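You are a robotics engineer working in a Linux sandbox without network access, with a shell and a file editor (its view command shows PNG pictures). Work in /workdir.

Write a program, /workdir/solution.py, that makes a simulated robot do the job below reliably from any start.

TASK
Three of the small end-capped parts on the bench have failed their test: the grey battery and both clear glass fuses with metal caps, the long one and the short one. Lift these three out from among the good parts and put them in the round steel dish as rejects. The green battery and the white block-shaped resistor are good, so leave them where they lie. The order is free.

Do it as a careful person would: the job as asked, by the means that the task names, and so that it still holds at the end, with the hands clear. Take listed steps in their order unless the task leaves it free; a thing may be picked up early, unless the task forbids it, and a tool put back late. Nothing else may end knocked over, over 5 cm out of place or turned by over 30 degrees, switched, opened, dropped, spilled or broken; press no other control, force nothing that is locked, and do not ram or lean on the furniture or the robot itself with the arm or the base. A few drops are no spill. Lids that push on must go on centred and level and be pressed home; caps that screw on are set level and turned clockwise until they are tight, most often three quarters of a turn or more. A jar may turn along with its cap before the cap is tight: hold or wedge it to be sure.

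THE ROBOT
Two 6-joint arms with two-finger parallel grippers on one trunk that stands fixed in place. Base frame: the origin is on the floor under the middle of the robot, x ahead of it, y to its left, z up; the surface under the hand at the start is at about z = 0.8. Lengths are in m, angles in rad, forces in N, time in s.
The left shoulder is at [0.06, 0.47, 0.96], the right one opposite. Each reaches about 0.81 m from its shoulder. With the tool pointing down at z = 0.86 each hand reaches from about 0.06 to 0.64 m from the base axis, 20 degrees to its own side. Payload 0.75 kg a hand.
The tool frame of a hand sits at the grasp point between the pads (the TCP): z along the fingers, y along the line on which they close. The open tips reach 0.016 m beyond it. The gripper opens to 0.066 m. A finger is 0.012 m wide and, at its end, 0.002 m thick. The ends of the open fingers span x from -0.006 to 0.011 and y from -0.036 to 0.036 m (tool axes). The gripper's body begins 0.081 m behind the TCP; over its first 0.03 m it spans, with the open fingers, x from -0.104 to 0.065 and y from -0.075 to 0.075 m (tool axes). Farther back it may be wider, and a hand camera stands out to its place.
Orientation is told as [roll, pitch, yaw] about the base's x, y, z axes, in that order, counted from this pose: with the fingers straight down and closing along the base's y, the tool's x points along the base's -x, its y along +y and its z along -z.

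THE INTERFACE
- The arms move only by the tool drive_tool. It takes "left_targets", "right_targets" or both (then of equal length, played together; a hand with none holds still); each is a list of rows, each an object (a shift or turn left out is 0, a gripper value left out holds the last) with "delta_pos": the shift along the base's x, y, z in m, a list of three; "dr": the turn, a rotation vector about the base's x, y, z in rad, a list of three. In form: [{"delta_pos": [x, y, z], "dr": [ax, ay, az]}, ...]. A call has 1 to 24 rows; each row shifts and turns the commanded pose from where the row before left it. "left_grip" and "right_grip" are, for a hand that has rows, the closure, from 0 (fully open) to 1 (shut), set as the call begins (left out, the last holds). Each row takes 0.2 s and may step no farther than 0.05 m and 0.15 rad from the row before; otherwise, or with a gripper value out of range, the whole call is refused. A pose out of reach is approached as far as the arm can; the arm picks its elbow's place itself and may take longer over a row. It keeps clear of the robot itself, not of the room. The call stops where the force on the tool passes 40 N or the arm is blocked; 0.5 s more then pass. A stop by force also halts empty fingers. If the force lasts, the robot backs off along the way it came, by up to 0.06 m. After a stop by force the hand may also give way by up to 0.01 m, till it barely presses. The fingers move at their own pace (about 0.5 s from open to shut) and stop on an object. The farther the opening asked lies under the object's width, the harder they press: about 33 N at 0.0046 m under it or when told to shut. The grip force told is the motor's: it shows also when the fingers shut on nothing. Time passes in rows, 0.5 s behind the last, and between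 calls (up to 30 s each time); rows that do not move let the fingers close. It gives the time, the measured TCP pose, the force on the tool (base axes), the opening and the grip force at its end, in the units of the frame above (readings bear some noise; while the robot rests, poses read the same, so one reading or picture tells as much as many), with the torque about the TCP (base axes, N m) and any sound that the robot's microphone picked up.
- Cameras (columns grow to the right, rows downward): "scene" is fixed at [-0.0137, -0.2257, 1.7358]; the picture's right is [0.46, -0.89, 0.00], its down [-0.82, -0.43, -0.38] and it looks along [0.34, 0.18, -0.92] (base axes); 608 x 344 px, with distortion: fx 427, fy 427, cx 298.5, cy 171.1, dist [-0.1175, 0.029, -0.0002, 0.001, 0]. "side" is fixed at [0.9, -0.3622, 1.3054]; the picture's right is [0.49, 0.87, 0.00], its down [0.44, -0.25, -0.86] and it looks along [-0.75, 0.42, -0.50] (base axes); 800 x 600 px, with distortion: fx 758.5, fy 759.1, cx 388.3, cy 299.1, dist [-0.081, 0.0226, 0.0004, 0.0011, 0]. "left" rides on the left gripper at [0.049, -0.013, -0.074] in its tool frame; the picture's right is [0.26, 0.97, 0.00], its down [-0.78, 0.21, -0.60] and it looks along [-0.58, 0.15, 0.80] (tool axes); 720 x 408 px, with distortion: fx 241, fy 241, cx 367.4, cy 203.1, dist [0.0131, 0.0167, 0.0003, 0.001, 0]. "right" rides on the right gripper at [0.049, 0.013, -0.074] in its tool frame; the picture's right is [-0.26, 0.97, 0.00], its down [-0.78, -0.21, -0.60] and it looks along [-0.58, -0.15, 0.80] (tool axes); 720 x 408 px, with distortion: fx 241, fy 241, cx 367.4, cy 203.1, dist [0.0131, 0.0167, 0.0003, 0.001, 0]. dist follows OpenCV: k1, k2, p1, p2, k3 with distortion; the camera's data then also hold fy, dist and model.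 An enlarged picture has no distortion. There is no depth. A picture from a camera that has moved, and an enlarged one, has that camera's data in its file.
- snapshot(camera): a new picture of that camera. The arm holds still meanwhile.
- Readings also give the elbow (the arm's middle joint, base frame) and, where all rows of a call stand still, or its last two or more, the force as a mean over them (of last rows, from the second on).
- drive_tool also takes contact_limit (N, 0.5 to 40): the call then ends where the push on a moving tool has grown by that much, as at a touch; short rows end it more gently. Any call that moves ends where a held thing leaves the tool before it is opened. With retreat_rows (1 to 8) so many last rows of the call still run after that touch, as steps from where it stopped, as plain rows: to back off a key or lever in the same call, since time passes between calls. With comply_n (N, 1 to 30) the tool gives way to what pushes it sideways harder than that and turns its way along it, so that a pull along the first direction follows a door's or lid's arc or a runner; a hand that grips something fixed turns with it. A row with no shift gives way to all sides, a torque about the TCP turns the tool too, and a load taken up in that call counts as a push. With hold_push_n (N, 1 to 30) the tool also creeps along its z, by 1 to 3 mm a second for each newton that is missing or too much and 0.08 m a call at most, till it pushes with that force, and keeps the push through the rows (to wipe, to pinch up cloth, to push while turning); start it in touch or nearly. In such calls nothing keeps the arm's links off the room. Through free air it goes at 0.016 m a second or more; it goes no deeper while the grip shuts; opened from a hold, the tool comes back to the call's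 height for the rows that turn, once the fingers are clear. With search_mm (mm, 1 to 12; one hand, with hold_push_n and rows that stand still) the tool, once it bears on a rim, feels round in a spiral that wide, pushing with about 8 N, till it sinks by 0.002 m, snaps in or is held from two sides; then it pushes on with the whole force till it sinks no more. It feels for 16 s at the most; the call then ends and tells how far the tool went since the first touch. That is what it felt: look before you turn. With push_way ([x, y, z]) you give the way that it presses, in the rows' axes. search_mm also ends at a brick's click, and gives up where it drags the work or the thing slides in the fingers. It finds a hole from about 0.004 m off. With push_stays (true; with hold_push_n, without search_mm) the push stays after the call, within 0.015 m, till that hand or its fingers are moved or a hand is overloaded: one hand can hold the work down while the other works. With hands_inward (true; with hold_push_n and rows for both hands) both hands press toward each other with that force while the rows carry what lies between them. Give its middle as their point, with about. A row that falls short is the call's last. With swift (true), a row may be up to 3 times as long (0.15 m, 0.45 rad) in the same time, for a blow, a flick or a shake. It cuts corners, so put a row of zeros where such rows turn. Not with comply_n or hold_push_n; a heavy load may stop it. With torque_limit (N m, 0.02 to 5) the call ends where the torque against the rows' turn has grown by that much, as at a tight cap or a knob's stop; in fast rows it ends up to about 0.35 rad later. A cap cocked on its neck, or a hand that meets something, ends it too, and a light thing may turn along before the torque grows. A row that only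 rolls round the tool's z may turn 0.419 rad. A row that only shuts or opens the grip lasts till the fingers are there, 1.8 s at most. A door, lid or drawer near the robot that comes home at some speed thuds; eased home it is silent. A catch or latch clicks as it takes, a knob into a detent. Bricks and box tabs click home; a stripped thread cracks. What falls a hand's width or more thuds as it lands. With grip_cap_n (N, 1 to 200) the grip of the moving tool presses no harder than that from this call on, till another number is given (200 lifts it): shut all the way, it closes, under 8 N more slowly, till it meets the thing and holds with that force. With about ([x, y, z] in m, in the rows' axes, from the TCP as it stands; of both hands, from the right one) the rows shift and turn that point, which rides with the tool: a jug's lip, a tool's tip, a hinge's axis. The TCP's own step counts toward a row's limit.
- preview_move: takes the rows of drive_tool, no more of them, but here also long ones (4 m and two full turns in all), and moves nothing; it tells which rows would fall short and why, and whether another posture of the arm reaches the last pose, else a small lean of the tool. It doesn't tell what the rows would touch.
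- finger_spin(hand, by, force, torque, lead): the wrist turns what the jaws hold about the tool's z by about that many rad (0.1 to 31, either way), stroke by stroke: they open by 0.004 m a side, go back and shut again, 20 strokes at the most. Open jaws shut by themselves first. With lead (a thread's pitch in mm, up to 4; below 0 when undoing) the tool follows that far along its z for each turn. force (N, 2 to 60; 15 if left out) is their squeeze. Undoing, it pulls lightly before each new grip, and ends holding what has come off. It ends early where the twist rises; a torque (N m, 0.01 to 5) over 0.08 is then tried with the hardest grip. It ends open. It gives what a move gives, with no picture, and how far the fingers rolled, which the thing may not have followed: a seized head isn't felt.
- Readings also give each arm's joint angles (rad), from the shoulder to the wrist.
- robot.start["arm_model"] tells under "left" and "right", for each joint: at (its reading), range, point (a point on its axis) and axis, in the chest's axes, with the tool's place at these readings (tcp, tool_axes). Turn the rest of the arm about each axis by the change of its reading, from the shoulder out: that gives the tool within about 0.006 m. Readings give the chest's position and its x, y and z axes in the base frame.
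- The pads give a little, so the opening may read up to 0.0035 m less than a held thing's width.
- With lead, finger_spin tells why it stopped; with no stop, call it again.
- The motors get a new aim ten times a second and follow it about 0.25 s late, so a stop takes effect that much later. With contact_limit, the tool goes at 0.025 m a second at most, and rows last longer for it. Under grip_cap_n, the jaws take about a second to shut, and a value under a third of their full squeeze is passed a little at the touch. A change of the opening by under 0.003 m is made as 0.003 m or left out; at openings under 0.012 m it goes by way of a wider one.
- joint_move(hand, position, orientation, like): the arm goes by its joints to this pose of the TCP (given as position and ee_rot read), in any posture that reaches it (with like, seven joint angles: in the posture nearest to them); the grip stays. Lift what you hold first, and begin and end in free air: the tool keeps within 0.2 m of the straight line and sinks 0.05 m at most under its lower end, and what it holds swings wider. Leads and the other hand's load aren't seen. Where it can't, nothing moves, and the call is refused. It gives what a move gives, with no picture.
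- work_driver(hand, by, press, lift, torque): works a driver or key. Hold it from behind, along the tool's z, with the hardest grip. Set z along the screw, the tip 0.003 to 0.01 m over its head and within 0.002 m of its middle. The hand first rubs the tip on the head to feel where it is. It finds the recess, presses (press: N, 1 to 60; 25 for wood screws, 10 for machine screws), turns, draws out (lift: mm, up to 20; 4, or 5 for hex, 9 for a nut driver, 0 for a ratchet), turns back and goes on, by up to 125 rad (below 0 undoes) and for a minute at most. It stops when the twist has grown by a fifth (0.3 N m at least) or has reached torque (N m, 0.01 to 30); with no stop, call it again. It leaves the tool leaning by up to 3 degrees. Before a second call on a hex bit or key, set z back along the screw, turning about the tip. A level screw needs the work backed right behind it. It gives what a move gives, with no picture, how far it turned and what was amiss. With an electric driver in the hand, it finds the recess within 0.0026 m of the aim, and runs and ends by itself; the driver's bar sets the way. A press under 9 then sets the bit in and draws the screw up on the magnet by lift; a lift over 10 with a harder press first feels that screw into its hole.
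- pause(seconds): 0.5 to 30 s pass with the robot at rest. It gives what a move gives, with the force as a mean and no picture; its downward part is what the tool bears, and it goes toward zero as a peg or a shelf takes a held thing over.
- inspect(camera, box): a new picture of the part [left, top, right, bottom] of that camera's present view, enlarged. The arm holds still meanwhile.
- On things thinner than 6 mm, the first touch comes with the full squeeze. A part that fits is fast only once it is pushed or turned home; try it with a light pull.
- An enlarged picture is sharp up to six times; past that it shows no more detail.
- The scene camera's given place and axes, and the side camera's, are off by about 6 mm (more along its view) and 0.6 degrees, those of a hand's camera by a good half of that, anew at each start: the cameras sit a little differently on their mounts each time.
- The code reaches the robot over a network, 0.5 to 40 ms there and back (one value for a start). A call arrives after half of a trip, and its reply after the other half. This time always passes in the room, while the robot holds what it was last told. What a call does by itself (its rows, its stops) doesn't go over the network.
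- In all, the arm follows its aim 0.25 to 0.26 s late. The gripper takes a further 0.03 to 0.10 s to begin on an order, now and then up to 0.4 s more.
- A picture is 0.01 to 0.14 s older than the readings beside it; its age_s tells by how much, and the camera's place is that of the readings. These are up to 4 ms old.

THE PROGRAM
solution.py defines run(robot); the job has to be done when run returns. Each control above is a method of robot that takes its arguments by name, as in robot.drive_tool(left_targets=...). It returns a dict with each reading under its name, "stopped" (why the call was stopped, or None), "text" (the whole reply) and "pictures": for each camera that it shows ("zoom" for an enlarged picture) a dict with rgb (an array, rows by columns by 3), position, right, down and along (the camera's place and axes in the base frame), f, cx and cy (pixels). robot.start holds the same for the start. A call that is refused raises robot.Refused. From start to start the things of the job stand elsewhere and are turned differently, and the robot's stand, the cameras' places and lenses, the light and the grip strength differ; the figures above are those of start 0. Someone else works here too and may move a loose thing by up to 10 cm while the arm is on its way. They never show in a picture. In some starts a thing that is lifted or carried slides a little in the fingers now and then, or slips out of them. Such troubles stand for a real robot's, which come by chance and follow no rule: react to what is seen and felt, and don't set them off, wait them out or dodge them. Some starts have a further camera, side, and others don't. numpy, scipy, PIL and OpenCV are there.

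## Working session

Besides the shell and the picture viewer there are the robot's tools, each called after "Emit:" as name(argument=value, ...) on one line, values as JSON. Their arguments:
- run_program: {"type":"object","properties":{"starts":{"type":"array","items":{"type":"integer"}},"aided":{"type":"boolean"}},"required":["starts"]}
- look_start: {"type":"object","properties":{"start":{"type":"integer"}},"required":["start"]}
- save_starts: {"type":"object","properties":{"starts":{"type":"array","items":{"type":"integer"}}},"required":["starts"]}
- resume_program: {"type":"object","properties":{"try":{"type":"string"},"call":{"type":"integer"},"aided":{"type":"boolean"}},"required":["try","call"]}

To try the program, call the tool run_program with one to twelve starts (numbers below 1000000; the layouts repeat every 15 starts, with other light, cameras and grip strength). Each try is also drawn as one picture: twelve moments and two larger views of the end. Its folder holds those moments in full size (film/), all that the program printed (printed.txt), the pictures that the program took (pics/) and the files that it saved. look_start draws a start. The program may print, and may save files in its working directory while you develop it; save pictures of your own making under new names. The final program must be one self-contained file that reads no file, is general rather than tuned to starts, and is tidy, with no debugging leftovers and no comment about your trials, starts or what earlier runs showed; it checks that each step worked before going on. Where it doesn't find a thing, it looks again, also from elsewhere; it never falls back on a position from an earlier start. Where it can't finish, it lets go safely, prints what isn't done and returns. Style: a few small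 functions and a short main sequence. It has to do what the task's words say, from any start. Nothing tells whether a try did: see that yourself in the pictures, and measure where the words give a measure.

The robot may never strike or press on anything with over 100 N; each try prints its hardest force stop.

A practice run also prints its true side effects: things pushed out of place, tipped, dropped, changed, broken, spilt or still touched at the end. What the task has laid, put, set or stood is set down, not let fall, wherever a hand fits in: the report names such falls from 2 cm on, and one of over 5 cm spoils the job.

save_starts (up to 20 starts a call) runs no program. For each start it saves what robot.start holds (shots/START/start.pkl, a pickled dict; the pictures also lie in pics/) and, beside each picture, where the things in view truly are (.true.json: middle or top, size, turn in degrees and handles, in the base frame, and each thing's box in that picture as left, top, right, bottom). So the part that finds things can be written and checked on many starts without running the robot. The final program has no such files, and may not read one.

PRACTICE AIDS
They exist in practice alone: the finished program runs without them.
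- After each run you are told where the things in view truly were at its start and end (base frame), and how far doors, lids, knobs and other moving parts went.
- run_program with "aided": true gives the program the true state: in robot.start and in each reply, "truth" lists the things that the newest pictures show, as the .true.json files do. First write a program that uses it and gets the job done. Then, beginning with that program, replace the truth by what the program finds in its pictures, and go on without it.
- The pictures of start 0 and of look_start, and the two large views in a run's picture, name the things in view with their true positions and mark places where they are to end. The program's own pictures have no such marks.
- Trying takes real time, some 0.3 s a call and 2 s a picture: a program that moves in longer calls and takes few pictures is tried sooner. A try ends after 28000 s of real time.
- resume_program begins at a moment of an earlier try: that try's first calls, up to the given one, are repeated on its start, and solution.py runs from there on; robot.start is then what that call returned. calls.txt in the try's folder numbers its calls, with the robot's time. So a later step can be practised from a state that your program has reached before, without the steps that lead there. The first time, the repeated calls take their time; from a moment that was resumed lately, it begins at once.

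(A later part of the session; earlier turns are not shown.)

Emit:
run_program(starts=[144,145,146,147,148,149,150,151,152,153,154,155])

```text
start 144: the program ran to its end; ended at 183 s after 232 calls; force stops 0; side effects: none; picture: runs/028_start144/film.png
truly, at the start (base frame, m): grey penlight cell middle [0.47, -0.025, 0.807], turned 82.0 degrees; steel parts dish middle [0.423, -0.308, 0.821], turned -6.0 degrees; long glass fuse middle [0.42, -0.095, 0.803], turned -100.0 degrees; short glass fuse middle [0.486, -0.203, 0.803], turned 68.0 degrees; green penlight cell middle [0.405, 0.008, 0.807], turned 176.0 degrees; cement power resistor middle [0.318, -0.011, 0.804], turned -141.0 degrees; calculator clear key middle [0.541, -0.091, 0.816], slid to -0.0 (shut 0.0, open 0.002); pen click button middle [0.541, 0.101, 0.804], slid to -0.0 (shut 0.0, open 0.006); calculator zero key middle [0.541, -0.114, 0.816], slid to -0.0 (shut 0.0, open 0.002); calculator one key middle [0.564, -0.091, 0.816], slid to -0.0 (shut 0.0, open 0.002); calculator equals key middle [0.541, -0.137, 0.816], slid to -0.0 (shut 0.0, open 0.002); calculator two key middle [0.564, -0.114, 0.816], slid to -0.0 (shut 0.0, open 0.002); calculator plus key middle [0.541, -0.16, 0.816], slid to -0.0 (shut 0.0, open 0.002); calculator three key middle [0.564, -0.137, 0.816], slid to -0.0 (shut 0.0, open 0.002); calculator four key middle [0.586, -0.091, 0.816], slid to -0.0 (shut 0.0, open 0.002); calculator five key middle [0.586, -0.114, 0.816], slid to -0.0 (shut 0.0, open 0.002)
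truly, at the end (base frame, m): grey penlight cell middle [0.429, -0.335, 0.821], turned 21.0 degrees; steel parts dish middle [0.423, -0.308, 0.821], turned -6.0 degrees; long glass fuse middle [0.416, -0.285, 0.817], turned -151.0 degrees; short glass fuse middle [0.446, -0.301, 0.817], turned 25.0 degrees; green penlight cell middle [0.405, 0.008, 0.807], turned 176.0 degrees; cement power resistor middle [0.318, -0.011, 0.804], turned -141.0 degrees; red meter lead middle [0.62, -0.542, 0.806]; black meter lead middle [0.626, -0.544, 0.806]; pliers middle [0.63, 0.762, 0.808], turned -10.0 degrees; red meter probe middle [0.646, -0.54, 0.806], turned -90.0 degrees; red meter lead plug middle [0.606, -0.363, 0.84], turned -90.0 degrees; black meter probe middle [0.646, -0.485, 0.806], turned -90.0 degrees
truly, parts that move: calculator clear key slides from 0 (shut) to 2 (open) mm: -0 at the start, -0 to -0 on the way, -0 at the end; pen click button slides from 0 (shut) to 6 (open) mm: -0 at the start, -0 to -0 on the way, -0 at the end; calculator zero key slides from 0 (shut) to 2 (open) mm: -0 at the start, -0 to -0 on the way, -0 at the end; calculator one key slides from 0 (shut) to 2 (open) mm: -0 at the start, -0 to -0 on the way, -0 at the end; calculator equals key slides from 0 (shut) to 2 (open) mm: -0 at the start, -0 to -0 on the way, -0 at the end; calculator two key slides from 0 (shut) to 2 (open) mm: -0 at the start, -0 to -0 on the way, -0 at the end; calculator plus key slides from 0 (shut) to 2 (open) mm: -0 at the start, -0 to -0 on the way, -0 at the end; calculator three key slides from 0 (shut) to 2 (open) mm: -0 at the start, -0 to -0 on the way, -0 at the end
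Looking again: the long fuse is not where it was seen.
The grey battery and both fuses lie in the dish.

start 145: the program ran to its end; ended at 197 s after 248 calls; force stops 1, the hardest at 40 N; side effects: none; picture: runs/028_start145/film.png
truly, at the start (base frame, m): grey penlight cell middle [0.325, -0.013, 0.807], turned 22.0 degrees; steel parts dish middle [0.275, -0.255, 0.821], turned 86.0 degrees; long glass fuse middle [0.238, -0.008, 0.803], turned 156.0 degrees; short glass fuse middle [0.422, -0.099, 0.803], turned 33.0 degrees; green penlight cell middle [0.448, 0.034, 0.807], turned 3.0 degrees; cement power resistor middle [0.398, 0.176, 0.804], turned 95.0 degrees; calculator clear key middle [0.491, -0.041, 0.816], slid to -0.0 (shut 0.0, open 0.002); calculator zero key middle [0.491, -0.064, 0.816], slid to -0.0 (shut 0.0, open 0.002); calculator one key middle [0.514, -0.041, 0.816], slid to -0.0 (shut 0.0, open 0.002); calculator equals key middle [0.491, -0.087, 0.816], slid to -0.0 (shut 0.0, open 0.002); calculator two key middle [0.514, -0.064, 0.816], slid to -0.0 (shut 0.0, open 0.002); calculator plus key middle [0.491, -0.11, 0.816], slid to -0.0 (shut 0.0, open 0.002); calculator three key middle [0.514, -0.087, 0.816], slid to -0.0 (shut 0.0, open 0.002); calculator four key middle [0.536, -0.041, 0.816], slid to -0.0 (shut 0.0, open 0.002); calculator five key middle [0.536, -0.064, 0.816], slid to -0.0 (shut 0.0, open 0.002); calculator minus key middle [0.514, -0.11, 0.816], slid to -0.0 (shut 0.0, open 0.002)
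truly, at the end (base frame, m): grey penlight cell middle [0.295, -0.278, 0.821], turned 36.0 degrees; steel parts dish middle [0.275, -0.255, 0.821], turned 86.0 degrees; long glass fuse middle [0.26, -0.239, 0.817], turned -135.0 degrees; short glass fuse middle [0.3, -0.241, 0.817], turned 40.0 degrees; green penlight cell middle [0.448, 0.034, 0.807], turned 3.0 degrees; cement power resistor middle [0.398, 0.176, 0.804], turned 95.0 degrees; red meter lead middle [0.57, -0.492, 0.806]; black meter lead middle [0.576, -0.494, 0.806]; red supply lead middle [0.561, 0.438, 0.814]; pliers middle [0.58, 0.812, 0.808], turned -10.0 degrees; red meter lead plug middle [0.556, -0.313, 0.84], turned -90.0 degrees; black supply lead middle [0.595, 0.404, 0.815]
truly, parts that move: calculator clear key slides from 0 (shut) to 2 (open) mm: -0 at the start, -0 to -0 on the way, -0 at the end; calculator zero key slides from 0 (shut) to 2 (open) mm: -0 at the start, -0 to -0 on the way, -0 at the end; calculator one key slides from 0 (shut) to 2 (open) mm: -0 at the start, -0 to -0 on the way, -0 at the end; calculator equals key slides from 0 (shut) to 2 (open) mm: -0 at the start, -0 to -0 on the way, -0 at the end; calculator two key slides from 0 (shut) to 2 (open) mm: -0 at the start, -0 to -0 on the way, -0 at the end; calculator plus key slides from 0 (shut) to 2 (open) mm: -0 at the start, -0 to -0 on the way, -0 at the end; calculator three key slides from 0 (shut) to 2 (open) mm: -0 at the start, -0 to -0 on the way, -0 at the end; calculator four key slides from 0 (shut) to 2 (open) mm: -0 at the start, -0 to -0 on the way, -0 at the end
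Looking again: right arm: stopped in row 1 (right hand): the force on the tool passed its limit at 40 N (the readings are from after the stop); the commanded pose is now the measured one.
The grey battery and both fuses lie in the dish.

start 146: the program ran to its end; ended at 340 s after 394 calls; force stops 0; side effects: none; picture: runs/028_start146/film.png
truly, at the start (base frame, m): grey penlight cell middle [0.46, 0.181, 0.807], turned 109.0 degrees; steel parts dish middle [0.395, -0.077, 0.821], turned 174.0 degrees; long glass fuse middle [0.286, 0.159, 0.803], turned 157.0 degrees; short glass fuse middle [0.298, 0.075, 0.803], turned 166.0 degrees; green penlight cell middle [0.484, 0.053, 0.807], turned -178.0 degrees; cement power resistor middle [0.292, 0.29, 0.804], turned 6.0 degrees; calculator clear key middle [0.541, -0.091, 0.816], slid to -0.0 (shut 0.0, open 0.002); calculator zero key middle [0.541, -0.114, 0.816], slid to -0.0 (shut 0.0, open 0.002); calculator equals key middle [0.541, -0.137, 0.816], slid to -0.0 (shut 0.0, open 0.002); calculator one key middle [0.564, -0.091, 0.816], slid to -0.0 (shut 0.0, open 0.002); calculator plus key middle [0.541, -0.16, 0.816], slid to -0.0 (shut 0.0, open 0.002); calculator two key middle [0.564, -0.114, 0.816], slid to -0.0 (shut 0.0, open 0.002); calculator three key middle [0.564, -0.137, 0.816], slid to -0.0 (shut 0.0, open 0.002); calculator minus key middle [0.564, -0.16, 0.816], slid to -0.0 (shut 0.0, open 0.002); calculator four key middle [0.586, -0.091, 0.816], slid to -0.0 (shut 0.0, open 0.002); calculator five key middle [0.586, -0.114, 0.816], slid to -0.0 (shut 0.0, open 0.002)
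truly, at the end (base frame, m): grey penlight cell middle [0.412, -0.094, 0.821], turned -129.0 degrees; steel parts dish middle [0.395, -0.077, 0.821], turned 174.0 degrees; long glass fuse middle [0.376, -0.062, 0.817], turned -124.0 degrees; short glass fuse middle [0.377, -0.097, 0.817], turned -126.0 degrees; green penlight cell middle [0.484, 0.053, 0.807], turned -178.0 degrees; cement power resistor middle [0.292, 0.29, 0.804], turned 6.0 degrees; red meter lead middle [0.619, -0.542, 0.806]; black meter lead middle [0.626, -0.544, 0.806]; red meter probe middle [0.646, -0.54, 0.806], turned -90.0 degrees; red meter lead plug middle [0.606, -0.363, 0.84], turned -90.0 degrees
truly, parts that move: calculator clear key slides from 0 (shut) to 2 (open) mm: -0 at the start, -0 to -0 on the way, -0 at the end; calculator zero key slides from 0 (shut) to 2 (open) mm: -0 at the start, -0 to -0 on the way, -0 at the end; calculator equals key slides from 0 (shut) to 2 (open) mm: -0 at the start, -0 to -0 on the way, -0 at the end; calculator one key slides from 0 (shut) to 2 (open) mm: -0 at the start, -0 to -0 on the way, -0 at the end; calculator plus key slides from 0 (shut) to 2 (open) mm: -0 at the start, -0 to -0 on the way, -0 at the end; calculator two key slides from 0 (shut) to 2 (open) mm: -0 at the start, -0 to -0 on the way, -0 at the end; calculator three key slides from 0 (shut) to 2 (open) mm: -0 at the start, -0 to -0 on the way, -0 at the end; calculator minus key slides from 0 (shut) to 2 (open) mm: -0 at the start, -0 to -0 on the way, -0 at the end
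Looking again: the grey battery is not where it was seen.
The grey battery and both fuses lie in the dish.

start 147: the program ran to its end; ended at 182 s after 221 calls; force stops 0; side effects: none; picture: runs/028_start147/film.png
truly, at the start (base frame, m): grey penlight cell middle [0.329, 0.196, 0.807], turned -150.0 degrees; steel parts dish middle [0.333, -0.088, 0.821], turned -62.0 degrees; long glass fuse middle [0.421, 0.115, 0.803], turned -168.0 degrees; short glass fuse middle [0.344, 0.079, 0.803], turned -143.0 degrees; green penlight cell middle [0.361, 0.138, 0.807], turned -152.0 degrees; cement power resistor middle [0.413, 0.458, 0.804], turned -165.0 degrees; pen click button middle [0.541, 0.101, 0.804], slid to -0.0 (shut 0.0, open 0.006); red lead alligator clip middle [0.588, 0.173, 0.803], turned -104.0 degrees; red lead clip jaw middle [0.607, 0.162, 0.804], turned to 0.0 degrees (shut 0.0, open 21.0); ballpoint pen middle [0.608, 0.116, 0.811], turned -167.0 degrees; calculator clear key middle [0.541, -0.09, 0.816], slid to -0.0 (shut 0.0, open 0.002); calculator zero key middle [0.541, -0.113, 0.816], slid to -0.0 (shut 0.0, open 0.002); calculator equals key middle [0.541, -0.136, 0.816], slid to -0.0 (shut 0.0, open 0.002); supply wire middle [0.632, 0.158, 0.807], turned -90.0 degrees; calculator plus key middle [0.541, -0.159, 0.816], slid to -0.0 (shut 0.0, open 0.002); calculator one key middle [0.564, -0.09, 0.816], slid to -0.0 (shut 0.0, open 0.002)
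truly, at the end (base frame, m): grey penlight cell middle [0.358, -0.069, 0.821], turned 120.0 degrees; steel parts dish middle [0.333, -0.088, 0.821], turned -62.0 degrees; long glass fuse middle [0.31, -0.097, 0.817], turned 115.0 degrees; short glass fuse middle [0.32, -0.059, 0.817], turned 117.0 degrees; green penlight cell middle [0.361, 0.138, 0.807], turned -152.0 degrees; cement power resistor middle [0.413, 0.458, 0.804], turned -165.0 degrees; red meter lead middle [0.62, -0.542, 0.806]; black meter lead middle [0.626, -0.544, 0.806]; pliers middle [0.63, 0.762, 0.808], turned -10.0 degrees; red meter probe middle [0.646, -0.54, 0.806], turned -90.0 degrees
truly, parts that move: pen click button slides from 0 (shut) to 6 (open) mm: -0 at the start, -0 to -0 on the way, -0 at the end; red lead clip jaw turns from 0 (shut) to 21 (open) degrees: 0 at the start, 0 to 0 on the way, 0 at the end; calculator clear key slides from 0 (shut) to 2 (open) mm: -0 at the start, -0 to -0 on the way, -0 at the end; calculator zero key slides from 0 (shut) to 2 (open) mm: -0 at the start, -0 to -0 on the way, -0 at the end; calculator equals key slides from 0 (shut) to 2 (open) mm: -0 at the start, -0 to -0 on the way, -0 at the end; calculator plus key slides from 0 (shut) to 2 (open) mm: -0 at the start, -0 to -0 on the way, -0 at the end; calculator one key slides from 0 (shut) to 2 (open) mm: -0 at the start, -0 to -0 on the way, -0 at the end; calculator two key slides from 0 (shut) to 2 (open) mm: -0 at the start, -0 to -0 on the way, -0 at the end
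The grey battery and both fuses lie in the dish.

start 148: the program ran to its end; ended at 273 s after 339 calls; force stops 0; side effects: none; picture: runs/028_start148/film.png
truly, at the start (base frame, m): grey penlight cell middle [0.368, 0.224, 0.807], turned 180.0 degrees; steel parts dish middle [0.399, -0.086, 0.821], turned 179.0 degrees; long glass fuse middle [0.386, 0.161, 0.803], turned 16.0 degrees; short glass fuse middle [0.491, 0.12, 0.803], turned 121.0 degrees; green penlight cell middle [0.474, 0.378, 0.807], turned 123.0 degrees; cement power resistor middle [0.294, 0.337, 0.804], turned -35.0 degrees; calculator clear key middle [0.541, -0.141, 0.816], slid to -0.0 (shut 0.0, open 0.002); calculator zero key middle [0.541, -0.164, 0.816], slid to -0.0 (shut 0.0, open 0.002); calculator equals key middle [0.541, -0.187, 0.816], slid to -0.0 (shut 0.0, open 0.002); calculator one key middle [0.564, -0.141, 0.816], slid to -0.0 (shut 0.0, open 0.002); calculator plus key middle [0.541, -0.21, 0.816], slid to -0.0 (shut 0.0, open 0.002); calculator two key middle [0.564, -0.164, 0.816], slid to -0.0 (shut 0.0, open 0.002); calculator three key middle [0.564, -0.187, 0.816], slid to -0.0 (shut 0.0, open 0.002); calculator four key middle [0.586, -0.141, 0.816], slid to -0.0 (shut 0.0, open 0.002); calculator minus key middle [0.564, -0.21, 0.816], slid to -0.0 (shut 0.0, open 0.002); calculator five key middle [0.586, -0.164, 0.816], slid to -0.0 (shut 0.0, open 0.002)
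truly, at the end (base frame, m): grey penlight cell middle [0.411, -0.099, 0.821], turned -133.0 degrees; steel parts dish middle [0.397, -0.084, 0.821], turned 179.0 degrees; long glass fuse middle [0.375, -0.069, 0.817], turned 54.0 degrees; short glass fuse middle [0.403, -0.049, 0.817], turned 128.0 degrees; green penlight cell middle [0.474, 0.378, 0.807], turned 123.0 degrees; cement power resistor middle [0.294, 0.337, 0.804], turned -35.0 degrees; red meter lead middle [0.62, -0.592, 0.806]; black meter lead middle [0.626, -0.594, 0.806]; pliers middle [0.63, 0.712, 0.808], turned -10.0 degrees; red meter lead plug middle [0.606, -0.413, 0.84], turned -90.0 degrees; black meter lead plug middle [0.606, -0.387, 0.84], turned -90.0 degrees; red meter probe middle [0.646, -0.59, 0.806], turned -90.0 degrees; black meter probe middle [0.646, -0.535, 0.806], turned -90.0 degrees
truly, parts that move: calculator clear key slides from 0 (shut) to 2 (open) mm: -0 at the start, -0 to -0 on the way, -0 at the end; calculator zero key slides from 0 (shut) to 2 (open) mm: -0 at the start, -0 to -0 on the way, -0 at the end; calculator equals key slides from 0 (shut) to 2 (open) mm: -0 at the start, -0 to -0 on the way, -0 at the end; calculator one key slides from 0 (shut) to 2 (open) mm: -0 at the start, -0 to -0 on the way, -0 at the end; calculator plus key slides from 0 (shut) to 2 (open) mm: -0 at the start, -0 to -0 on the way, -0 at the end; calculator two key slides from 0 (shut) to 2 (open) mm: -0 at the start, -0 to -0 on the way, -0 at the end; calculator three key slides from 0 (shut) to 2 (open) mm: -0 at the start, -0 to -0 on the way, -0 at the end; calculator four key slides from 0 (shut) to 2 (open) mm: -0 at the start, -0 to -0 on the way, -0 at the end
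The grey battery and both fuses lie in the dish.

start 149: the program ran to its end; ended at 178 s after 213 calls; force stops 0; side effects: none; picture: runs/028_start149/film.png
truly, at the start (base frame, m): grey penlight cell middle [0.3, 0.398, 0.807], turned 27.0 degrees; steel parts dish middle [0.337, -0.053, 0.821], turned -170.0 degrees; long glass fuse middle [0.36, 0.168, 0.803], turned -16.0 degrees; short glass fuse middle [0.436, 0.18, 0.803], turned -86.0 degrees; green penlight cell middle [0.354, 0.25, 0.807], turned 167.0 degrees; cement power resistor middle [0.237, 0.311, 0.804], turned -78.0 degrees; calculator clear key middle [0.491, -0.09, 0.816], slid to -0.0 (shut 0.0, open 0.002); calculator zero key middle [0.491, -0.113, 0.816], slid to -0.0 (shut 0.0, open 0.002); pen click button middle [0.491, 0.101, 0.804], slid to -0.0 (shut 0.0, open 0.006); calculator one key middle [0.514, -0.09, 0.816], slid to -0.0 (shut 0.0, open 0.002); calculator equals key middle [0.491, -0.136, 0.816], slid to -0.0 (shut 0.0, open 0.002); calculator two key middle [0.514, -0.113, 0.816], slid to -0.0 (shut 0.0, open 0.002); calculator plus key middle [0.491, -0.159, 0.816], slid to -0.0 (shut 0.0, open 0.002); calculator four key middle [0.536, -0.09, 0.816], slid to -0.0 (shut 0.0, open 0.002); calculator three key middle [0.514, -0.136, 0.816], slid to -0.0 (shut 0.0, open 0.002); calculator five key middle [0.536, -0.113, 0.816], slid to -0.0 (shut 0.0, open 0.002)
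truly, at the end (base frame, m): grey penlight cell middle [0.319, -0.059, 0.821], turned -61.0 degrees; steel parts dish middle [0.337, -0.052, 0.821], turned -170.0 degrees; long glass fuse middle [0.355, -0.03, 0.817], turned -56.0 degrees; short glass fuse middle [0.329, -0.023, 0.817], turned -58.0 degrees; green penlight cell middle [0.354, 0.25, 0.807], turned 167.0 degrees; cement power resistor middle [0.237, 0.311, 0.804], turned -78.0 degrees; red meter lead middle [0.57, -0.542, 0.806]; black meter lead middle [0.576, -0.544, 0.806]; red meter probe middle [0.596, -0.54, 0.806], turned -90.0 degrees; pliers middle [0.58, 0.762, 0.808], turned -10.0 degrees; red meter lead plug middle [0.556, -0.363, 0.84], turned -90.0 degrees; black meter probe middle [0.596, -0.485, 0.806], turned -90.0 degrees; red supply lead middle [0.561, 0.388, 0.814]; black meter lead plug middle [0.556, -0.337, 0.84], turned -90.0 degrees
truly, parts that move: calculator clear key slides from 0 (shut) to 2 (open) mm: -0 at the start, -0 to -0 on the way, -0 at the end; calculator zero key slides from 0 (shut) to 2 (open) mm: -0 at the start, -0 to -0 on the way, -0 at the end; pen click button slides from 0 (shut) to 6 (open) mm: -0 at the start, -0 to -0 on the way, -0 at the end; calculator one key slides from 0 (shut) to 2 (open) mm: -0 at the start, -0 to -0 on the way, -0 at the end; calculator equals key slides from 0 (shut) to 2 (open) mm: -0 at the start, -0 to -0 on the way, -0 at the end; calculator two key slides from 0 (shut) to 2 (open) mm: -0 at the start, -0 to -0 on the way, -0 at the end; calculator plus key slides from 0 (shut) to 2 (open) mm: -0 at the start, -0 to -0 on the way, -0 at the end; calculator four key slides from 0 (shut) to 2 (open) mm: -0 at the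 start, -0 to -0 on the way, -0 at the end
The grey battery and both fuses lie in the dish.

start 150: the program ran to its end; ended at 167 s after 209 calls; force stops 0; side effects: none; picture: runs/028_start150/film.png
truly, at the start (base frame, m): grey penlight cell middle [0.312, 0.005, 0.807], turned 51.0 degrees; steel parts dish middle [0.317, -0.208, 0.821], turned 155.0 degrees; long glass fuse middle [0.238, -0.039, 0.803], turned -84.0 degrees; short glass fuse middle [0.415, -0.034, 0.803], turned 109.0 degrees; green penlight cell middle [0.367, -0.011, 0.807], turned -110.0 degrees; cement power resistor middle [0.425, 0.178, 0.804], turned 152.0 degrees; pen click button middle [0.491, 0.101, 0.804], slid to -0.0 (shut 0.0, open 0.006); calculator plus key middle [0.491, -0.16, 0.816], slid to -0.0 (shut 0.0, open 0.002); calculator equals key middle [0.491, -0.137, 0.816], slid to -0.0 (shut 0.0, open 0.002); ballpoint pen middle [0.558, 0.116, 0.811], turned -167.0 degrees; calculator clear key middle [0.491, -0.091, 0.816], slid to -0.0 (shut 0.0, open 0.002); calculator minus key middle [0.514, -0.16, 0.816], slid to -0.0 (shut 0.0, open 0.002); red lead alligator clip middle [0.538, 0.173, 0.803], turned -104.0 degrees; calculator zero key middle [0.491, -0.114, 0.816], slid to -0.0 (shut 0.0, open 0.002); calculator three key middle [0.514, -0.137, 0.816], slid to -0.0 (shut 0.0, open 0.002); calculator one key middle [0.514, -0.091, 0.816], slid to -0.0 (shut 0.0, open 0.002)
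truly, at the end (base frame, m): grey penlight cell middle [0.302, -0.194, 0.821], turned 49.0 degrees; steel parts dish middle [0.317, -0.208, 0.821], turned 155.0 degrees; long glass fuse middle [0.336, -0.231, 0.817], turned -139.0 degrees; short glass fuse middle [0.342, -0.2, 0.817], turned 44.0 degrees; green penlight cell middle [0.367, -0.011, 0.807], turned -110.0 degrees; cement power resistor middle [0.425, 0.178, 0.804], turned 152.0 degrees; red meter lead middle [0.57, -0.542, 0.806]; black meter lead middle [0.576, -0.544, 0.806]; pliers middle [0.58, 0.762, 0.808], turned -10.0 degrees; red meter probe middle [0.596, -0.54, 0.806], turned -90.0 degrees; red meter lead plug middle [0.556, -0.363, 0.84], turned -90.0 degrees; black meter probe middle [0.596, -0.485, 0.806], turned -90.0 degrees; red supply lead middle [0.561, 0.388, 0.814]; black meter lead plug middle [0.556, -0.337, 0.84], turned -90.0 degrees
truly, parts that move: pen click button slides from 0 (shut) to 6 (open) mm: -0 at the start, -0 to -0 on the way, -0 at the end; calculator plus key slides from 0 (shut) to 2 (open) mm: -0 at the start, -0 to -0 on the way, -0 at the end; calculator equals key slides from 0 (shut) to 2 (open) mm: -0 at the start, -0 to -0 on the way, -0 at the end; calculator clear key slides from 0 (shut) to 2 (open) mm: -0 at the start, -0 to -0 on the way, -0 at the end; calculator minus key slides from 0 (shut) to 2 (open) mm: -0 at the start, -0 to -0 on the way, -0 at the end; calculator zero key slides from 0 (shut) to 2 (open) mm: -0 at the start, -0 to -0 on the way, -0 at the end; calculator three key slides from 0 (shut) to 2 (open) mm: -0 at the start, -0 to -0 on the way, -0 at the end; calculator one key slides from 0 (shut) to 2 (open) mm: -0 at the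 start, -0 to -0 on the way, -0 at the end
The grey battery and both fuses lie in the dish.

start 151: the program ran to its end; ended at 157 s after 195 calls; force stops 0; side effects: none; picture: runs/028_start151/film.png
truly, at the start (base frame, m): grey penlight cell middle [0.4, 0.386, 0.807], turned -177.0 degrees; steel parts dish middle [0.431, 0.056, 0.821], turned -47.0 degrees; long glass fuse middle [0.355, 0.283, 0.803], turned -118.0 degrees; short glass fuse middle [0.419, 0.274, 0.803], turned 83.0 degrees; green penlight cell middle [0.452, 0.236, 0.807], turned 87.0 degrees; cement power resistor middle [0.504, 0.416, 0.804], turned 40.0 degrees; black meter lead plug middle [0.656, -0.337, 0.84], turned -90.0 degrees; red meter lead middle [0.67, -0.542, 0.806]; black meter lead middle [0.676, -0.544, 0.806]; black meter probe middle [0.696, -0.485, 0.806], turned -90.0 degrees; multimeter selector middle [0.71, -0.35, 0.838], turned to 0.0 degrees (shut 0.0, open 120.0); red meter probe middle [0.696, -0.54, 0.806], turned -90.0 degrees; multimeter middle [0.72, -0.35, 0.817], turned -90.0 degrees; calculator plus key middle [0.591, -0.159, 0.816], slid to -0.0 (shut 0.0, open 0.002); calculator minus key middle [0.614, -0.159, 0.816], slid to -0.0 (shut 0.0, open 0.002); calculator equals key middle [0.591, -0.136, 0.816], slid to -0.0 (shut 0.0, open 0.002)
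truly, at the end (base frame, m): grey penlight cell middle [0.449, 0.078, 0.821], turned 133.0 degrees; steel parts dish middle [0.431, 0.056, 0.821], turned -47.0 degrees; long glass fuse middle [0.406, 0.044, 0.817], turned 128.0 degrees; short glass fuse middle [0.435, 0.03, 0.817], turned 129.0 degrees; green penlight cell middle [0.452, 0.236, 0.807], turned 87.0 degrees; cement power resistor middle [0.504, 0.416, 0.804], turned 40.0 degrees; red meter lead middle [0.67, -0.542, 0.806]
truly, parts that move: multimeter selector turns from 0 (shut) to 120 (open) degrees: 0 at the start, 0 to 0 on the way, 0 at the end; calculator plus key slides from 0 (shut) to 2 (open) mm: -0 at the start, -0 to -0 on the way, -0 at the end; calculator minus key slides from 0 (shut) to 2 (open) mm: -0 at the start, -0 to -0 on the way, -0 at the end; calculator equals key slides from 0 (shut) to 2 (open) mm: -0 at the start, -0 to -0 on the way, -0 at the end; pen click button slides from 0 (shut) to 6 (open) mm: -0 at the start, -0 to -0 on the way, -0 at the end; red lead clip jaw turns from 0 (shut) to 21 (open) degrees: 0.1 at the start, 0.1 to 0.1 on the way, 0.1 at the end; calculator clear key slides from 0 (shut) to 2 (open) mm: -0 at the start, -0 to -0 on the way, -0 at the end; calculator zero key slides from 0 (shut) to 2 (open) mm: -0 at the start, -0 to -0 on the way, -0 at the end
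The grey battery and both fuses lie in the dish.

start 152: the program ran to its end; ended at 168 s after 198 calls; force stops 0; side effects: none; picture: runs/028_start152/film.png
truly, at the start (base frame, m): grey penlight cell middle [0.262, 0.284, 0.807], turned 78.0 degrees; steel parts dish middle [0.353, -0.029, 0.821], turned -75.0 degrees; long glass fuse middle [0.252, 0.381, 0.803], turned 78.0 degrees; short glass fuse middle [0.364, 0.128, 0.803], turned -148.0 degrees; green penlight cell middle [0.334, 0.258, 0.807], turned 83.0 degrees; cement power resistor middle [0.377, 0.423, 0.804], turned -93.0 degrees; red meter lead plug middle [0.556, -0.363, 0.84], turned -90.0 degrees; red meter lead middle [0.57, -0.542, 0.806]; black meter lead middle [0.576, -0.544, 0.806]; black meter probe middle [0.596, -0.485, 0.806], turned -90.0 degrees; multimeter selector middle [0.61, -0.35, 0.838], turned to 0.0 degrees (shut 0.0, open 120.0); red meter probe middle [0.596, -0.54, 0.806], turned -90.0 degrees; multimeter middle [0.62, -0.35, 0.817], turned -90.0 degrees; red supply lead middle [0.561, 0.388, 0.814]; calculator plus key middle [0.491, -0.159, 0.816], slid to -0.0 (shut 0.0, open 0.002); calculator minus key middle [0.514, -0.159, 0.816], slid to -0.0 (shut 0.0, open 0.002)
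truly, at the end (base frame, m): grey penlight cell middle [0.382, -0.004, 0.821], turned 123.0 degrees; steel parts dish middle [0.353, -0.029, 0.821], turned -75.0 degrees; long glass fuse middle [0.329, -0.03, 0.817], turned 123.0 degrees; short glass fuse middle [0.341, -0.001, 0.817], turned 126.0 degrees; green penlight cell middle [0.334, 0.258, 0.807], turned 83.0 degrees; cement power resistor middle [0.377, 0.423, 0.804], turned -93.0 degrees; red meter lead middle [0.57, -0.542, 0.806]; black meter lead middle [0.576, -0.544, 0.806]; red meter probe middle [0.596, -0.54, 0.806], turned -90.0 degrees; pliers middle [0.58, 0.762, 0.808], turned -10.0 degrees; red supply lead middle [0.561, 0.388, 0.814]; black meter lead plug middle [0.556, -0.337, 0.84], turned -90.0 degrees
truly, parts that move: multimeter selector turns from 0 (shut) to 120 (open) degrees: 0 at the start, 0 to 0 on the way, 0 at the end; calculator plus key slides from 0 (shut) to 2 (open) mm: -0 at the start, -0 to -0 on the way, -0 at the end; calculator minus key slides from 0 (shut) to 2 (open) mm: -0 at the start, -0 to -0 on the way, -0 at the end; pen click button slides from 0 (shut) to 6 (open) mm: -0 at the start, -0 to -0 on the way, -0 at the end; red lead clip jaw turns from 0 (shut) to 21 (open) degrees: 0 at the start, 0 to 0 on the way, 0 at the end; calculator clear key slides from 0 (shut) to 2 (open) mm: -0 at the start, -0 to -0 on the way, -0 at the end; calculator one key slides from 0 (shut) to 2 (open) mm: -0 at the start, -0 to -0 on the way, -0 at the end; calculator zero key slides from 0 (shut) to 2 (open) mm: -0 at the start, -0 to -0 on the way, -0 at the end
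The grey battery and both fuses lie in the dish.

start 153: the program ran to its end; ended at 168 s after 204 calls; force stops 0; side effects: none; picture: runs/028_start153/film.png
truly, at the start (base frame, m): grey penlight cell middle [0.262, -0.041, 0.807], turned 72.0 degrees; steel parts dish middle [0.35, -0.339, 0.821], turned -102.0 degrees; long glass fuse middle [0.387, -0.233, 0.803], turned -3.0 degrees; short glass fuse middle [0.372, -0.185, 0.803], turned 137.0 degrees; green penlight cell middle [0.494, -0.18, 0.807], turned 73.0 degrees; cement power resistor middle [0.37, 0.029, 0.804], turned -131.0 degrees; red supply lead middle [0.611, 0.388, 0.814]; black supply lead middle [0.645, 0.354, 0.815]; red meter lead plug middle [0.606, -0.363, 0.84], turned -90.0 degrees; black meter lead plug middle [0.606, -0.337, 0.84], turned -90.0 degrees; red lead alligator clip middle [0.588, 0.173, 0.803], turned -104.0 degrees; black supply lead plug middle [0.784, 0.463, 0.874], turned -90.0 degrees; red supply lead plug middle [0.784, 0.497, 0.874], turned -90.0 degrees; calculator plus key middle [0.541, -0.159, 0.816], slid to -0.0 (shut 0.0, open 0.002); pliers middle [0.63, 0.762, 0.808], turned -10.0 degrees; supply output switch middle [0.794, 0.41, 0.87], turned to 10.0 degrees (shut -10.0, open 10.0)
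truly, at the end (base frame, m): grey penlight cell middle [0.361, -0.356, 0.821], turned 24.0 degrees; steel parts dish middle [0.35, -0.341, 0.821], turned -101.0 degrees; long glass fuse middle [0.338, -0.311, 0.817], turned 33.0 degrees; short glass fuse middle [0.363, -0.316, 0.817], turned -150.0 degrees; green penlight cell middle [0.494, -0.18, 0.807], turned 73.0 degrees; cement power resistor middle [0.37, 0.029, 0.804], turned -131.0 degrees; red meter lead middle [0.62, -0.542, 0.806]; black meter lead middle [0.626, -0.544, 0.806]; pliers middle [0.63, 0.762, 0.808], turned -10.0 degrees; red meter probe middle [0.646, -0.54, 0.806], turned -90.0 degrees; red supply lead middle [0.611, 0.388, 0.814]; red meter lead plug middle [0.606, -0.363, 0.84], turned -90.0 degrees
truly, parts that move: calculator plus key slides from 0 (shut) to 2 (open) mm: -0 at the start, -0 to -0 on the way, -0 at the end; supply output switch turns from -10 (shut) to 10 (open) degrees: 10 at the start, 10 to 10 on the way, 10 at the end; calculator equals key slides from 0 (shut) to 2 (open) mm: -0 at the start, -0 to -0 on the way, -0 at the end; calculator minus key slides from 0 (shut) to 2 (open) mm: -0 at the start, -0 to -0 on the way, -0 at the end; multimeter selector turns from 0 (shut) to 120 (open) degrees: 0 at the start, 0 to 0 on the way, 0 at the end; calculator three key slides from 0 (shut) to 2 (open) mm: -0 at the start, -0 to -0 on the way, -0 at the end; calculator zero key slides from 0 (shut) to 2 (open) mm: -0 at the start, -0 to -0 on the way, -0 at the end; calculator clear key slides from 0 (shut) to 2 (open) mm: -0 at the start, -0 to -0 on the way, -0 at the end
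The grey battery and both fuses lie in the dish.

start 154: the program ran to its end; ended at 176 s after 230 calls; force stops 0; side effects: none; picture: runs/028_start154/film.png
truly, at the start (base frame, m): grey penlight cell middle [0.447, 0.267, 0.807], turned 168.0 degrees; steel parts dish middle [0.342, -0.093, 0.821], turned -66.0 degrees; long glass fuse middle [0.37, 0.216, 0.803], turned -84.0 degrees; short glass fuse middle [0.379, 0.128, 0.803], turned -101.0 degrees; green penlight cell middle [0.29, 0.13, 0.807], turned 77.0 degrees; cement power resistor middle [0.393, 0.323, 0.804], turned -160.0 degrees; calculator clear key middle [0.541, -0.091, 0.816], slid to -0.0 (shut 0.0, open 0.002); calculator zero key middle [0.541, -0.114, 0.816], slid to -0.0 (shut 0.0, open 0.002); calculator equals key middle [0.541, -0.137, 0.816], slid to -0.0 (shut 0.0, open 0.002); calculator one key middle [0.564, -0.091, 0.816], slid to -0.0 (shut 0.0, open 0.002); calculator plus key middle [0.541, -0.16, 0.816], slid to -0.0 (shut 0.0, open 0.002); calculator two key middle [0.564, -0.114, 0.816], slid to -0.0 (shut 0.0, open 0.002); calculator three key middle [0.564, -0.137, 0.816], slid to -0.0 (shut 0.0, open 0.002); calculator four key middle [0.586, -0.091, 0.816], slid to -0.0 (shut 0.0, open 0.002); calculator minus key middle [0.564, -0.16, 0.816], slid to -0.0 (shut 0.0, open 0.002); calculator five key middle [0.586, -0.114, 0.816], slid to -0.0 (shut 0.0, open 0.002)
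truly, at the end (base frame, m): grey penlight cell middle [0.364, -0.092, 0.821], turned 112.0 degrees; steel parts dish middle [0.34, -0.094, 0.821], turned -66.0 degrees; long glass fuse middle [0.318, -0.108, 0.817], turned -73.0 degrees; short glass fuse middle [0.33, -0.074, 0.817], turned -71.0 degrees; green penlight cell middle [0.29, 0.13, 0.807], turned 77.0 degrees; cement power resistor middle [0.393, 0.323, 0.804], turned -160.0 degrees; red meter lead middle [0.619, -0.542, 0.806]; black meter lead middle [0.626, -0.544, 0.806]; red meter probe middle [0.646, -0.54, 0.806], turned -90.0 degrees; red meter lead plug middle [0.606, -0.363, 0.84], turned -90.0 degrees; pliers middle [0.63, 0.762, 0.808], turned -10.0 degrees; black meter probe middle [0.646, -0.485, 0.806], turned -90.0 degrees
truly, parts that move: calculator clear key slides from 0 (shut) to 2 (open) mm: -0 at the start, -0 to -0 on the way, -0 at the end; calculator zero key slides from 0 (shut) to 2 (open) mm: -0 at the start, -0 to -0 on the way, -0 at the end; calculator equals key slides from 0 (shut) to 2 (open) mm: -0 at the start, -0 to -0 on the way, -0 at the end; calculator one key slides from 0 (shut) to 2 (open) mm: -0 at the start, -0 to -0 on the way, -0 at the end; calculator plus key slides from 0 (shut) to 2 (open) mm: -0 at the start, -0 to -0 on the way, -0 at the end; calculator two key slides from 0 (shut) to 2 (open) mm: -0 at the start, -0 to -0 on the way, -0 at the end; calculator three key slides from 0 (shut) to 2 (open) mm: -0 at the start, -0 to -0 on the way, -0 at the end; calculator four key slides from 0 (shut) to 2 (open) mm: -0 at the start, -0 to -0 on the way, -0 at the end
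The grey battery and both fuses lie in the dish.

start 155: the program ran to its end; ended at 262 s after 325 calls; force stops 0; side effects: none; picture: runs/028_start155/film.png
truly, at the start (base frame, m): grey penlight cell middle [0.366, 0.125, 0.807], turned 28.0 degrees; steel parts dish middle [0.407, -0.217, 0.821], turned -179.0 degrees; long glass fuse middle [0.368, -0.035, 0.803], turned 93.0 degrees; short glass fuse middle [0.424, -0.087, 0.803], turned 2.0 degrees; green penlight cell middle [0.458, -0.045, 0.807], turned -179.0 degrees; cement power resistor middle [0.464, 0.057, 0.804], turned 4.0 degrees; calculator equals key middle [0.591, -0.187, 0.816], slid to -0.0 (shut 0.0, open 0.002); calculator plus key middle [0.591, -0.21, 0.816], slid to -0.0 (shut 0.0, open 0.002); calculator zero key middle [0.591, -0.164, 0.816], slid to -0.0 (shut 0.0, open 0.002); calculator clear key middle [0.591, -0.141, 0.816], slid to -0.0 (shut 0.0, open 0.002); pen click button middle [0.591, 0.051, 0.804], slid to -0.0 (shut 0.0, open 0.006); calculator three key middle [0.614, -0.187, 0.816], slid to -0.0 (shut 0.0, open 0.002); calculator minus key middle [0.614, -0.21, 0.816], slid to -0.0 (shut 0.0, open 0.002); calculator two key middle [0.614, -0.164, 0.816], slid to -0.0 (shut 0.0, open 0.002); calculator one key middle [0.614, -0.141, 0.816], slid to -0.0 (shut 0.0, open 0.002); calculator six key middle [0.636, -0.187, 0.816], slid to -0.0 (shut 0.0, open 0.002)
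truly, at the end (base frame, m): grey penlight cell middle [0.427, -0.269, 0.821], turned 25.0 degrees; steel parts dish middle [0.414, -0.247, 0.821], turned 180.0 degrees; long glass fuse middle [0.403, -0.228, 0.817], turned 32.0 degrees; short glass fuse middle [0.439, -0.235, 0.817], turned 29.0 degrees; green penlight cell middle [0.458, -0.045, 0.807], turned -179.0 degrees; cement power resistor middle [0.464, 0.057, 0.804], turned 4.0 degrees; red meter lead middle [0.669, -0.592, 0.806]; black meter lead middle [0.676, -0.594, 0.806]
truly, parts that move: calculator equals key slides from 0 (shut) to 2 (open) mm: -0 at the start, -0 to -0 on the way, -0 at the end; calculator plus key slides from 0 (shut) to 2 (open) mm: -0 at the start, -0 to -0 on the way, -0 at the end; calculator zero key slides from 0 (shut) to 2 (open) mm: -0 at the start, -0 to -0 on the way, -0 at the end; calculator clear key slides from 0 (shut) to 2 (open) mm: -0 at the start, -0 to -0 on the way, -0 at the end; pen click button slides from 0 (shut) to 6 (open) mm: -0 at the start, -0 to -0 on the way, -0 at the end; calculator three key slides from 0 (shut) to 2 (open) mm: -0 at the start, -0 to -0 on the way, -0 at the end; calculator minus key slides from 0 (shut) to 2 (open) mm: -0 at the start, -0 to -0 on the way, -0 at the end; calculator two key slides from 0 (shut) to 2 (open) mm: -0 at the start, -0 to -0 on the way, -0 at the end
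Looking again: the grey battery is not where it was seen.
The grey battery and both fuses lie in the dish.
```

View /workdir/runs/028_start155/film.png

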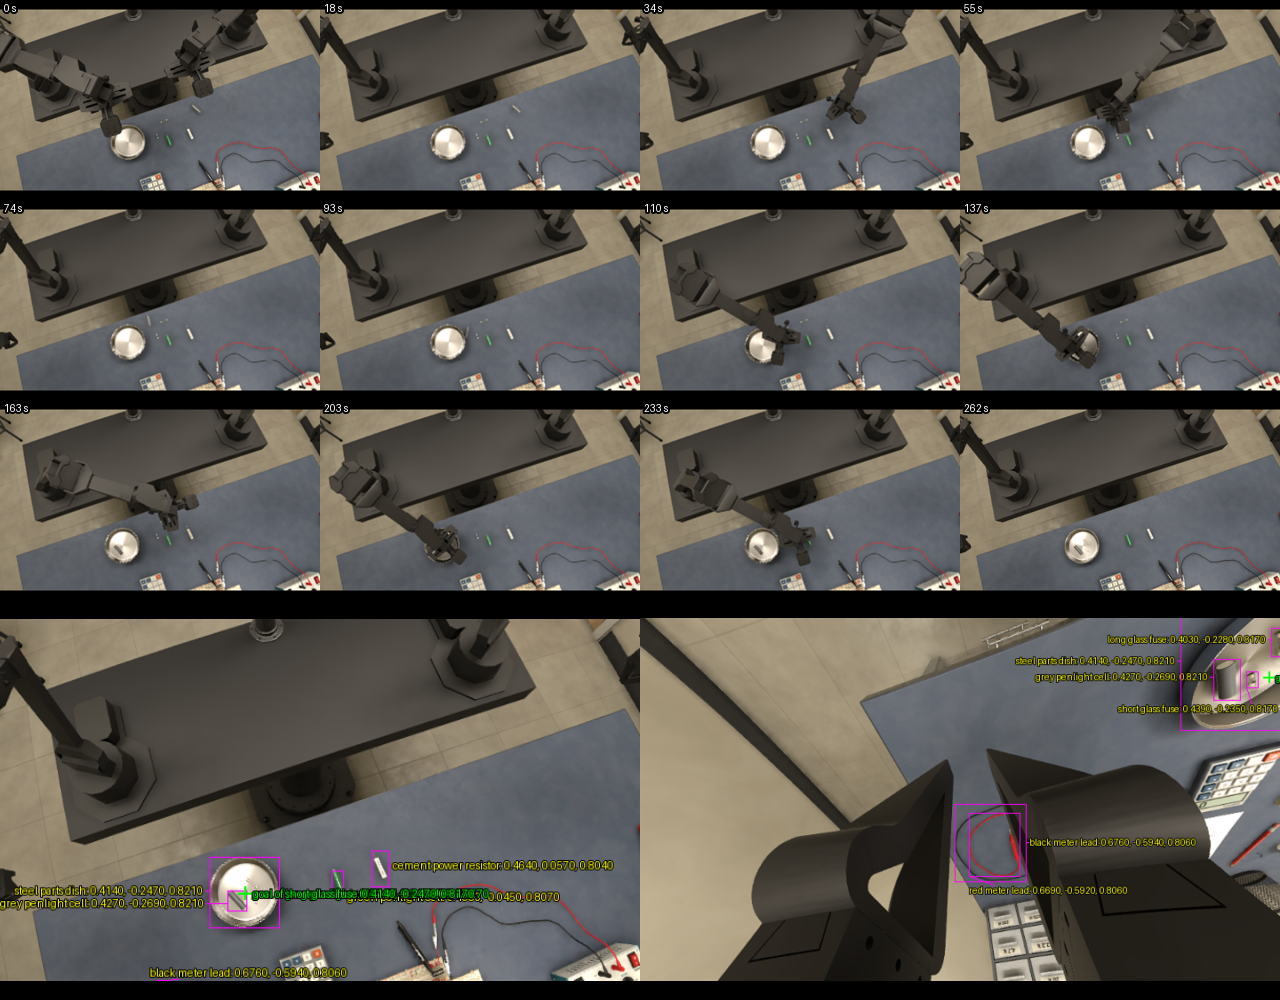

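```bash
cd /workdir && for s in 145 155; do echo == $s; awk '{c=$4; if(c==p){n++} else {if(p)printf "%s@%s×%d ", substr(p,1,4),f,n; p=c; n=1; f=$1}} END{print ""}' runs/028_start$s/calls.txt; grep -v "drive_tool$\|inspect$\|snapshot$" runs/028_start$s/calls.txt | head; done; ls runs/028_start155/pics | grep png | grep -v zoom | tr '\n' ' '
```

```text
== 145
join@1×1 driv@2×4 snap@6×1 driv@7×2 snap@9×2 insp@11×12 driv@23×5 snap@28×1 driv@29×4 snap@33×1 driv@34×3 snap@37×1 driv@38×1 snap@39×1 driv@40×8 snap@48×1 driv@49×6 snap@55×1 driv@56×15 snap@71×1 insp@72×12 driv@84×4 snap@88×1 driv@89×4 snap@93×1 driv@94×3 snap@97×1 driv@98×2 snap@100×1 driv@101×9 snap@110×1 driv@111×6 snap@117×1 driv@118×15 snap@133×1 insp@134×12 driv@146×5 snap@151×1 driv@152×4 snap@156×1 driv@157×3 snap@160×1 driv@161×2 snap@163×1 driv@164×9 snap@173×1 driv@174×4 snap@178×1 insp@179×12 driv@191×4 snap@195×1 driv@196×4 snap@200×1 driv@201×2 snap@203×1 driv@204×1 snap@205×1 driv@206×8 snap@214×1 driv@215×6 snap@221×1 driv@222×14 snap@236×1 
1 1.7 s joint_move
== 155
driv@1×4 snap@5×1 driv@6×2 snap@8×2 insp@10×14 driv@24×4 snap@28×1 driv@29×3 snap@32×1 driv@33×2 snap@35×1 driv@36×1 snap@37×1 driv@38×1 snap@39×1 driv@40×10 snap@50×1 driv@51×26 snap@77×1 insp@78×14 driv@92×4 snap@96×1 driv@97×2 snap@99×1 driv@100×3 snap@103×1 insp@104×14 driv@118×6 snap@124×1 driv@125×11 snap@136×1 driv@137×3 snap@140×1 driv@141×1 snap@142×1 driv@143×13 snap@156×1 driv@157×6 snap@163×1 driv@164×1 snap@165×1 driv@166×17 snap@183×1 insp@184×14 driv@198×4 snap@202×1 driv@203×4 snap@207×1 driv@208×3 snap@211×1 driv@212×2 snap@214×1 driv@215×9 snap@224×1 driv@225×6 snap@231×1 driv@232×16 snap@248×1 insp@249×14 driv@263×4 snap@267×1 driv@268×4 snap@272×1 driv@273×3 snap@276×1 driv@277×1 snap@278×1 driv@279×8 snap@287×1 driv@288×6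 snap@294×1 driv@295×16 snap@311×1 
000_left.png 000_right.png 000_scene.png 000_side.png 006_left.png 010_right.png 011_scene.png 032_left.png 036_left.png 040_left.png 042_left.png 044_left.png 057_left.png 089_scene.png 110_right.png 113_right.png 118_scene.png 141_right.png 155_right.png 160_right.png 162_right.png 177_right.png 185_right.png 188_right.png 208_scene.png 228_right.png 233_right.png 238_right.png 241_right.png 252_right.png 260_right.png 278_scene.png 298_right.png 303_right.png 307_right.png 309_right.png 319_right.png 326_right.png 345_scene.png 
```

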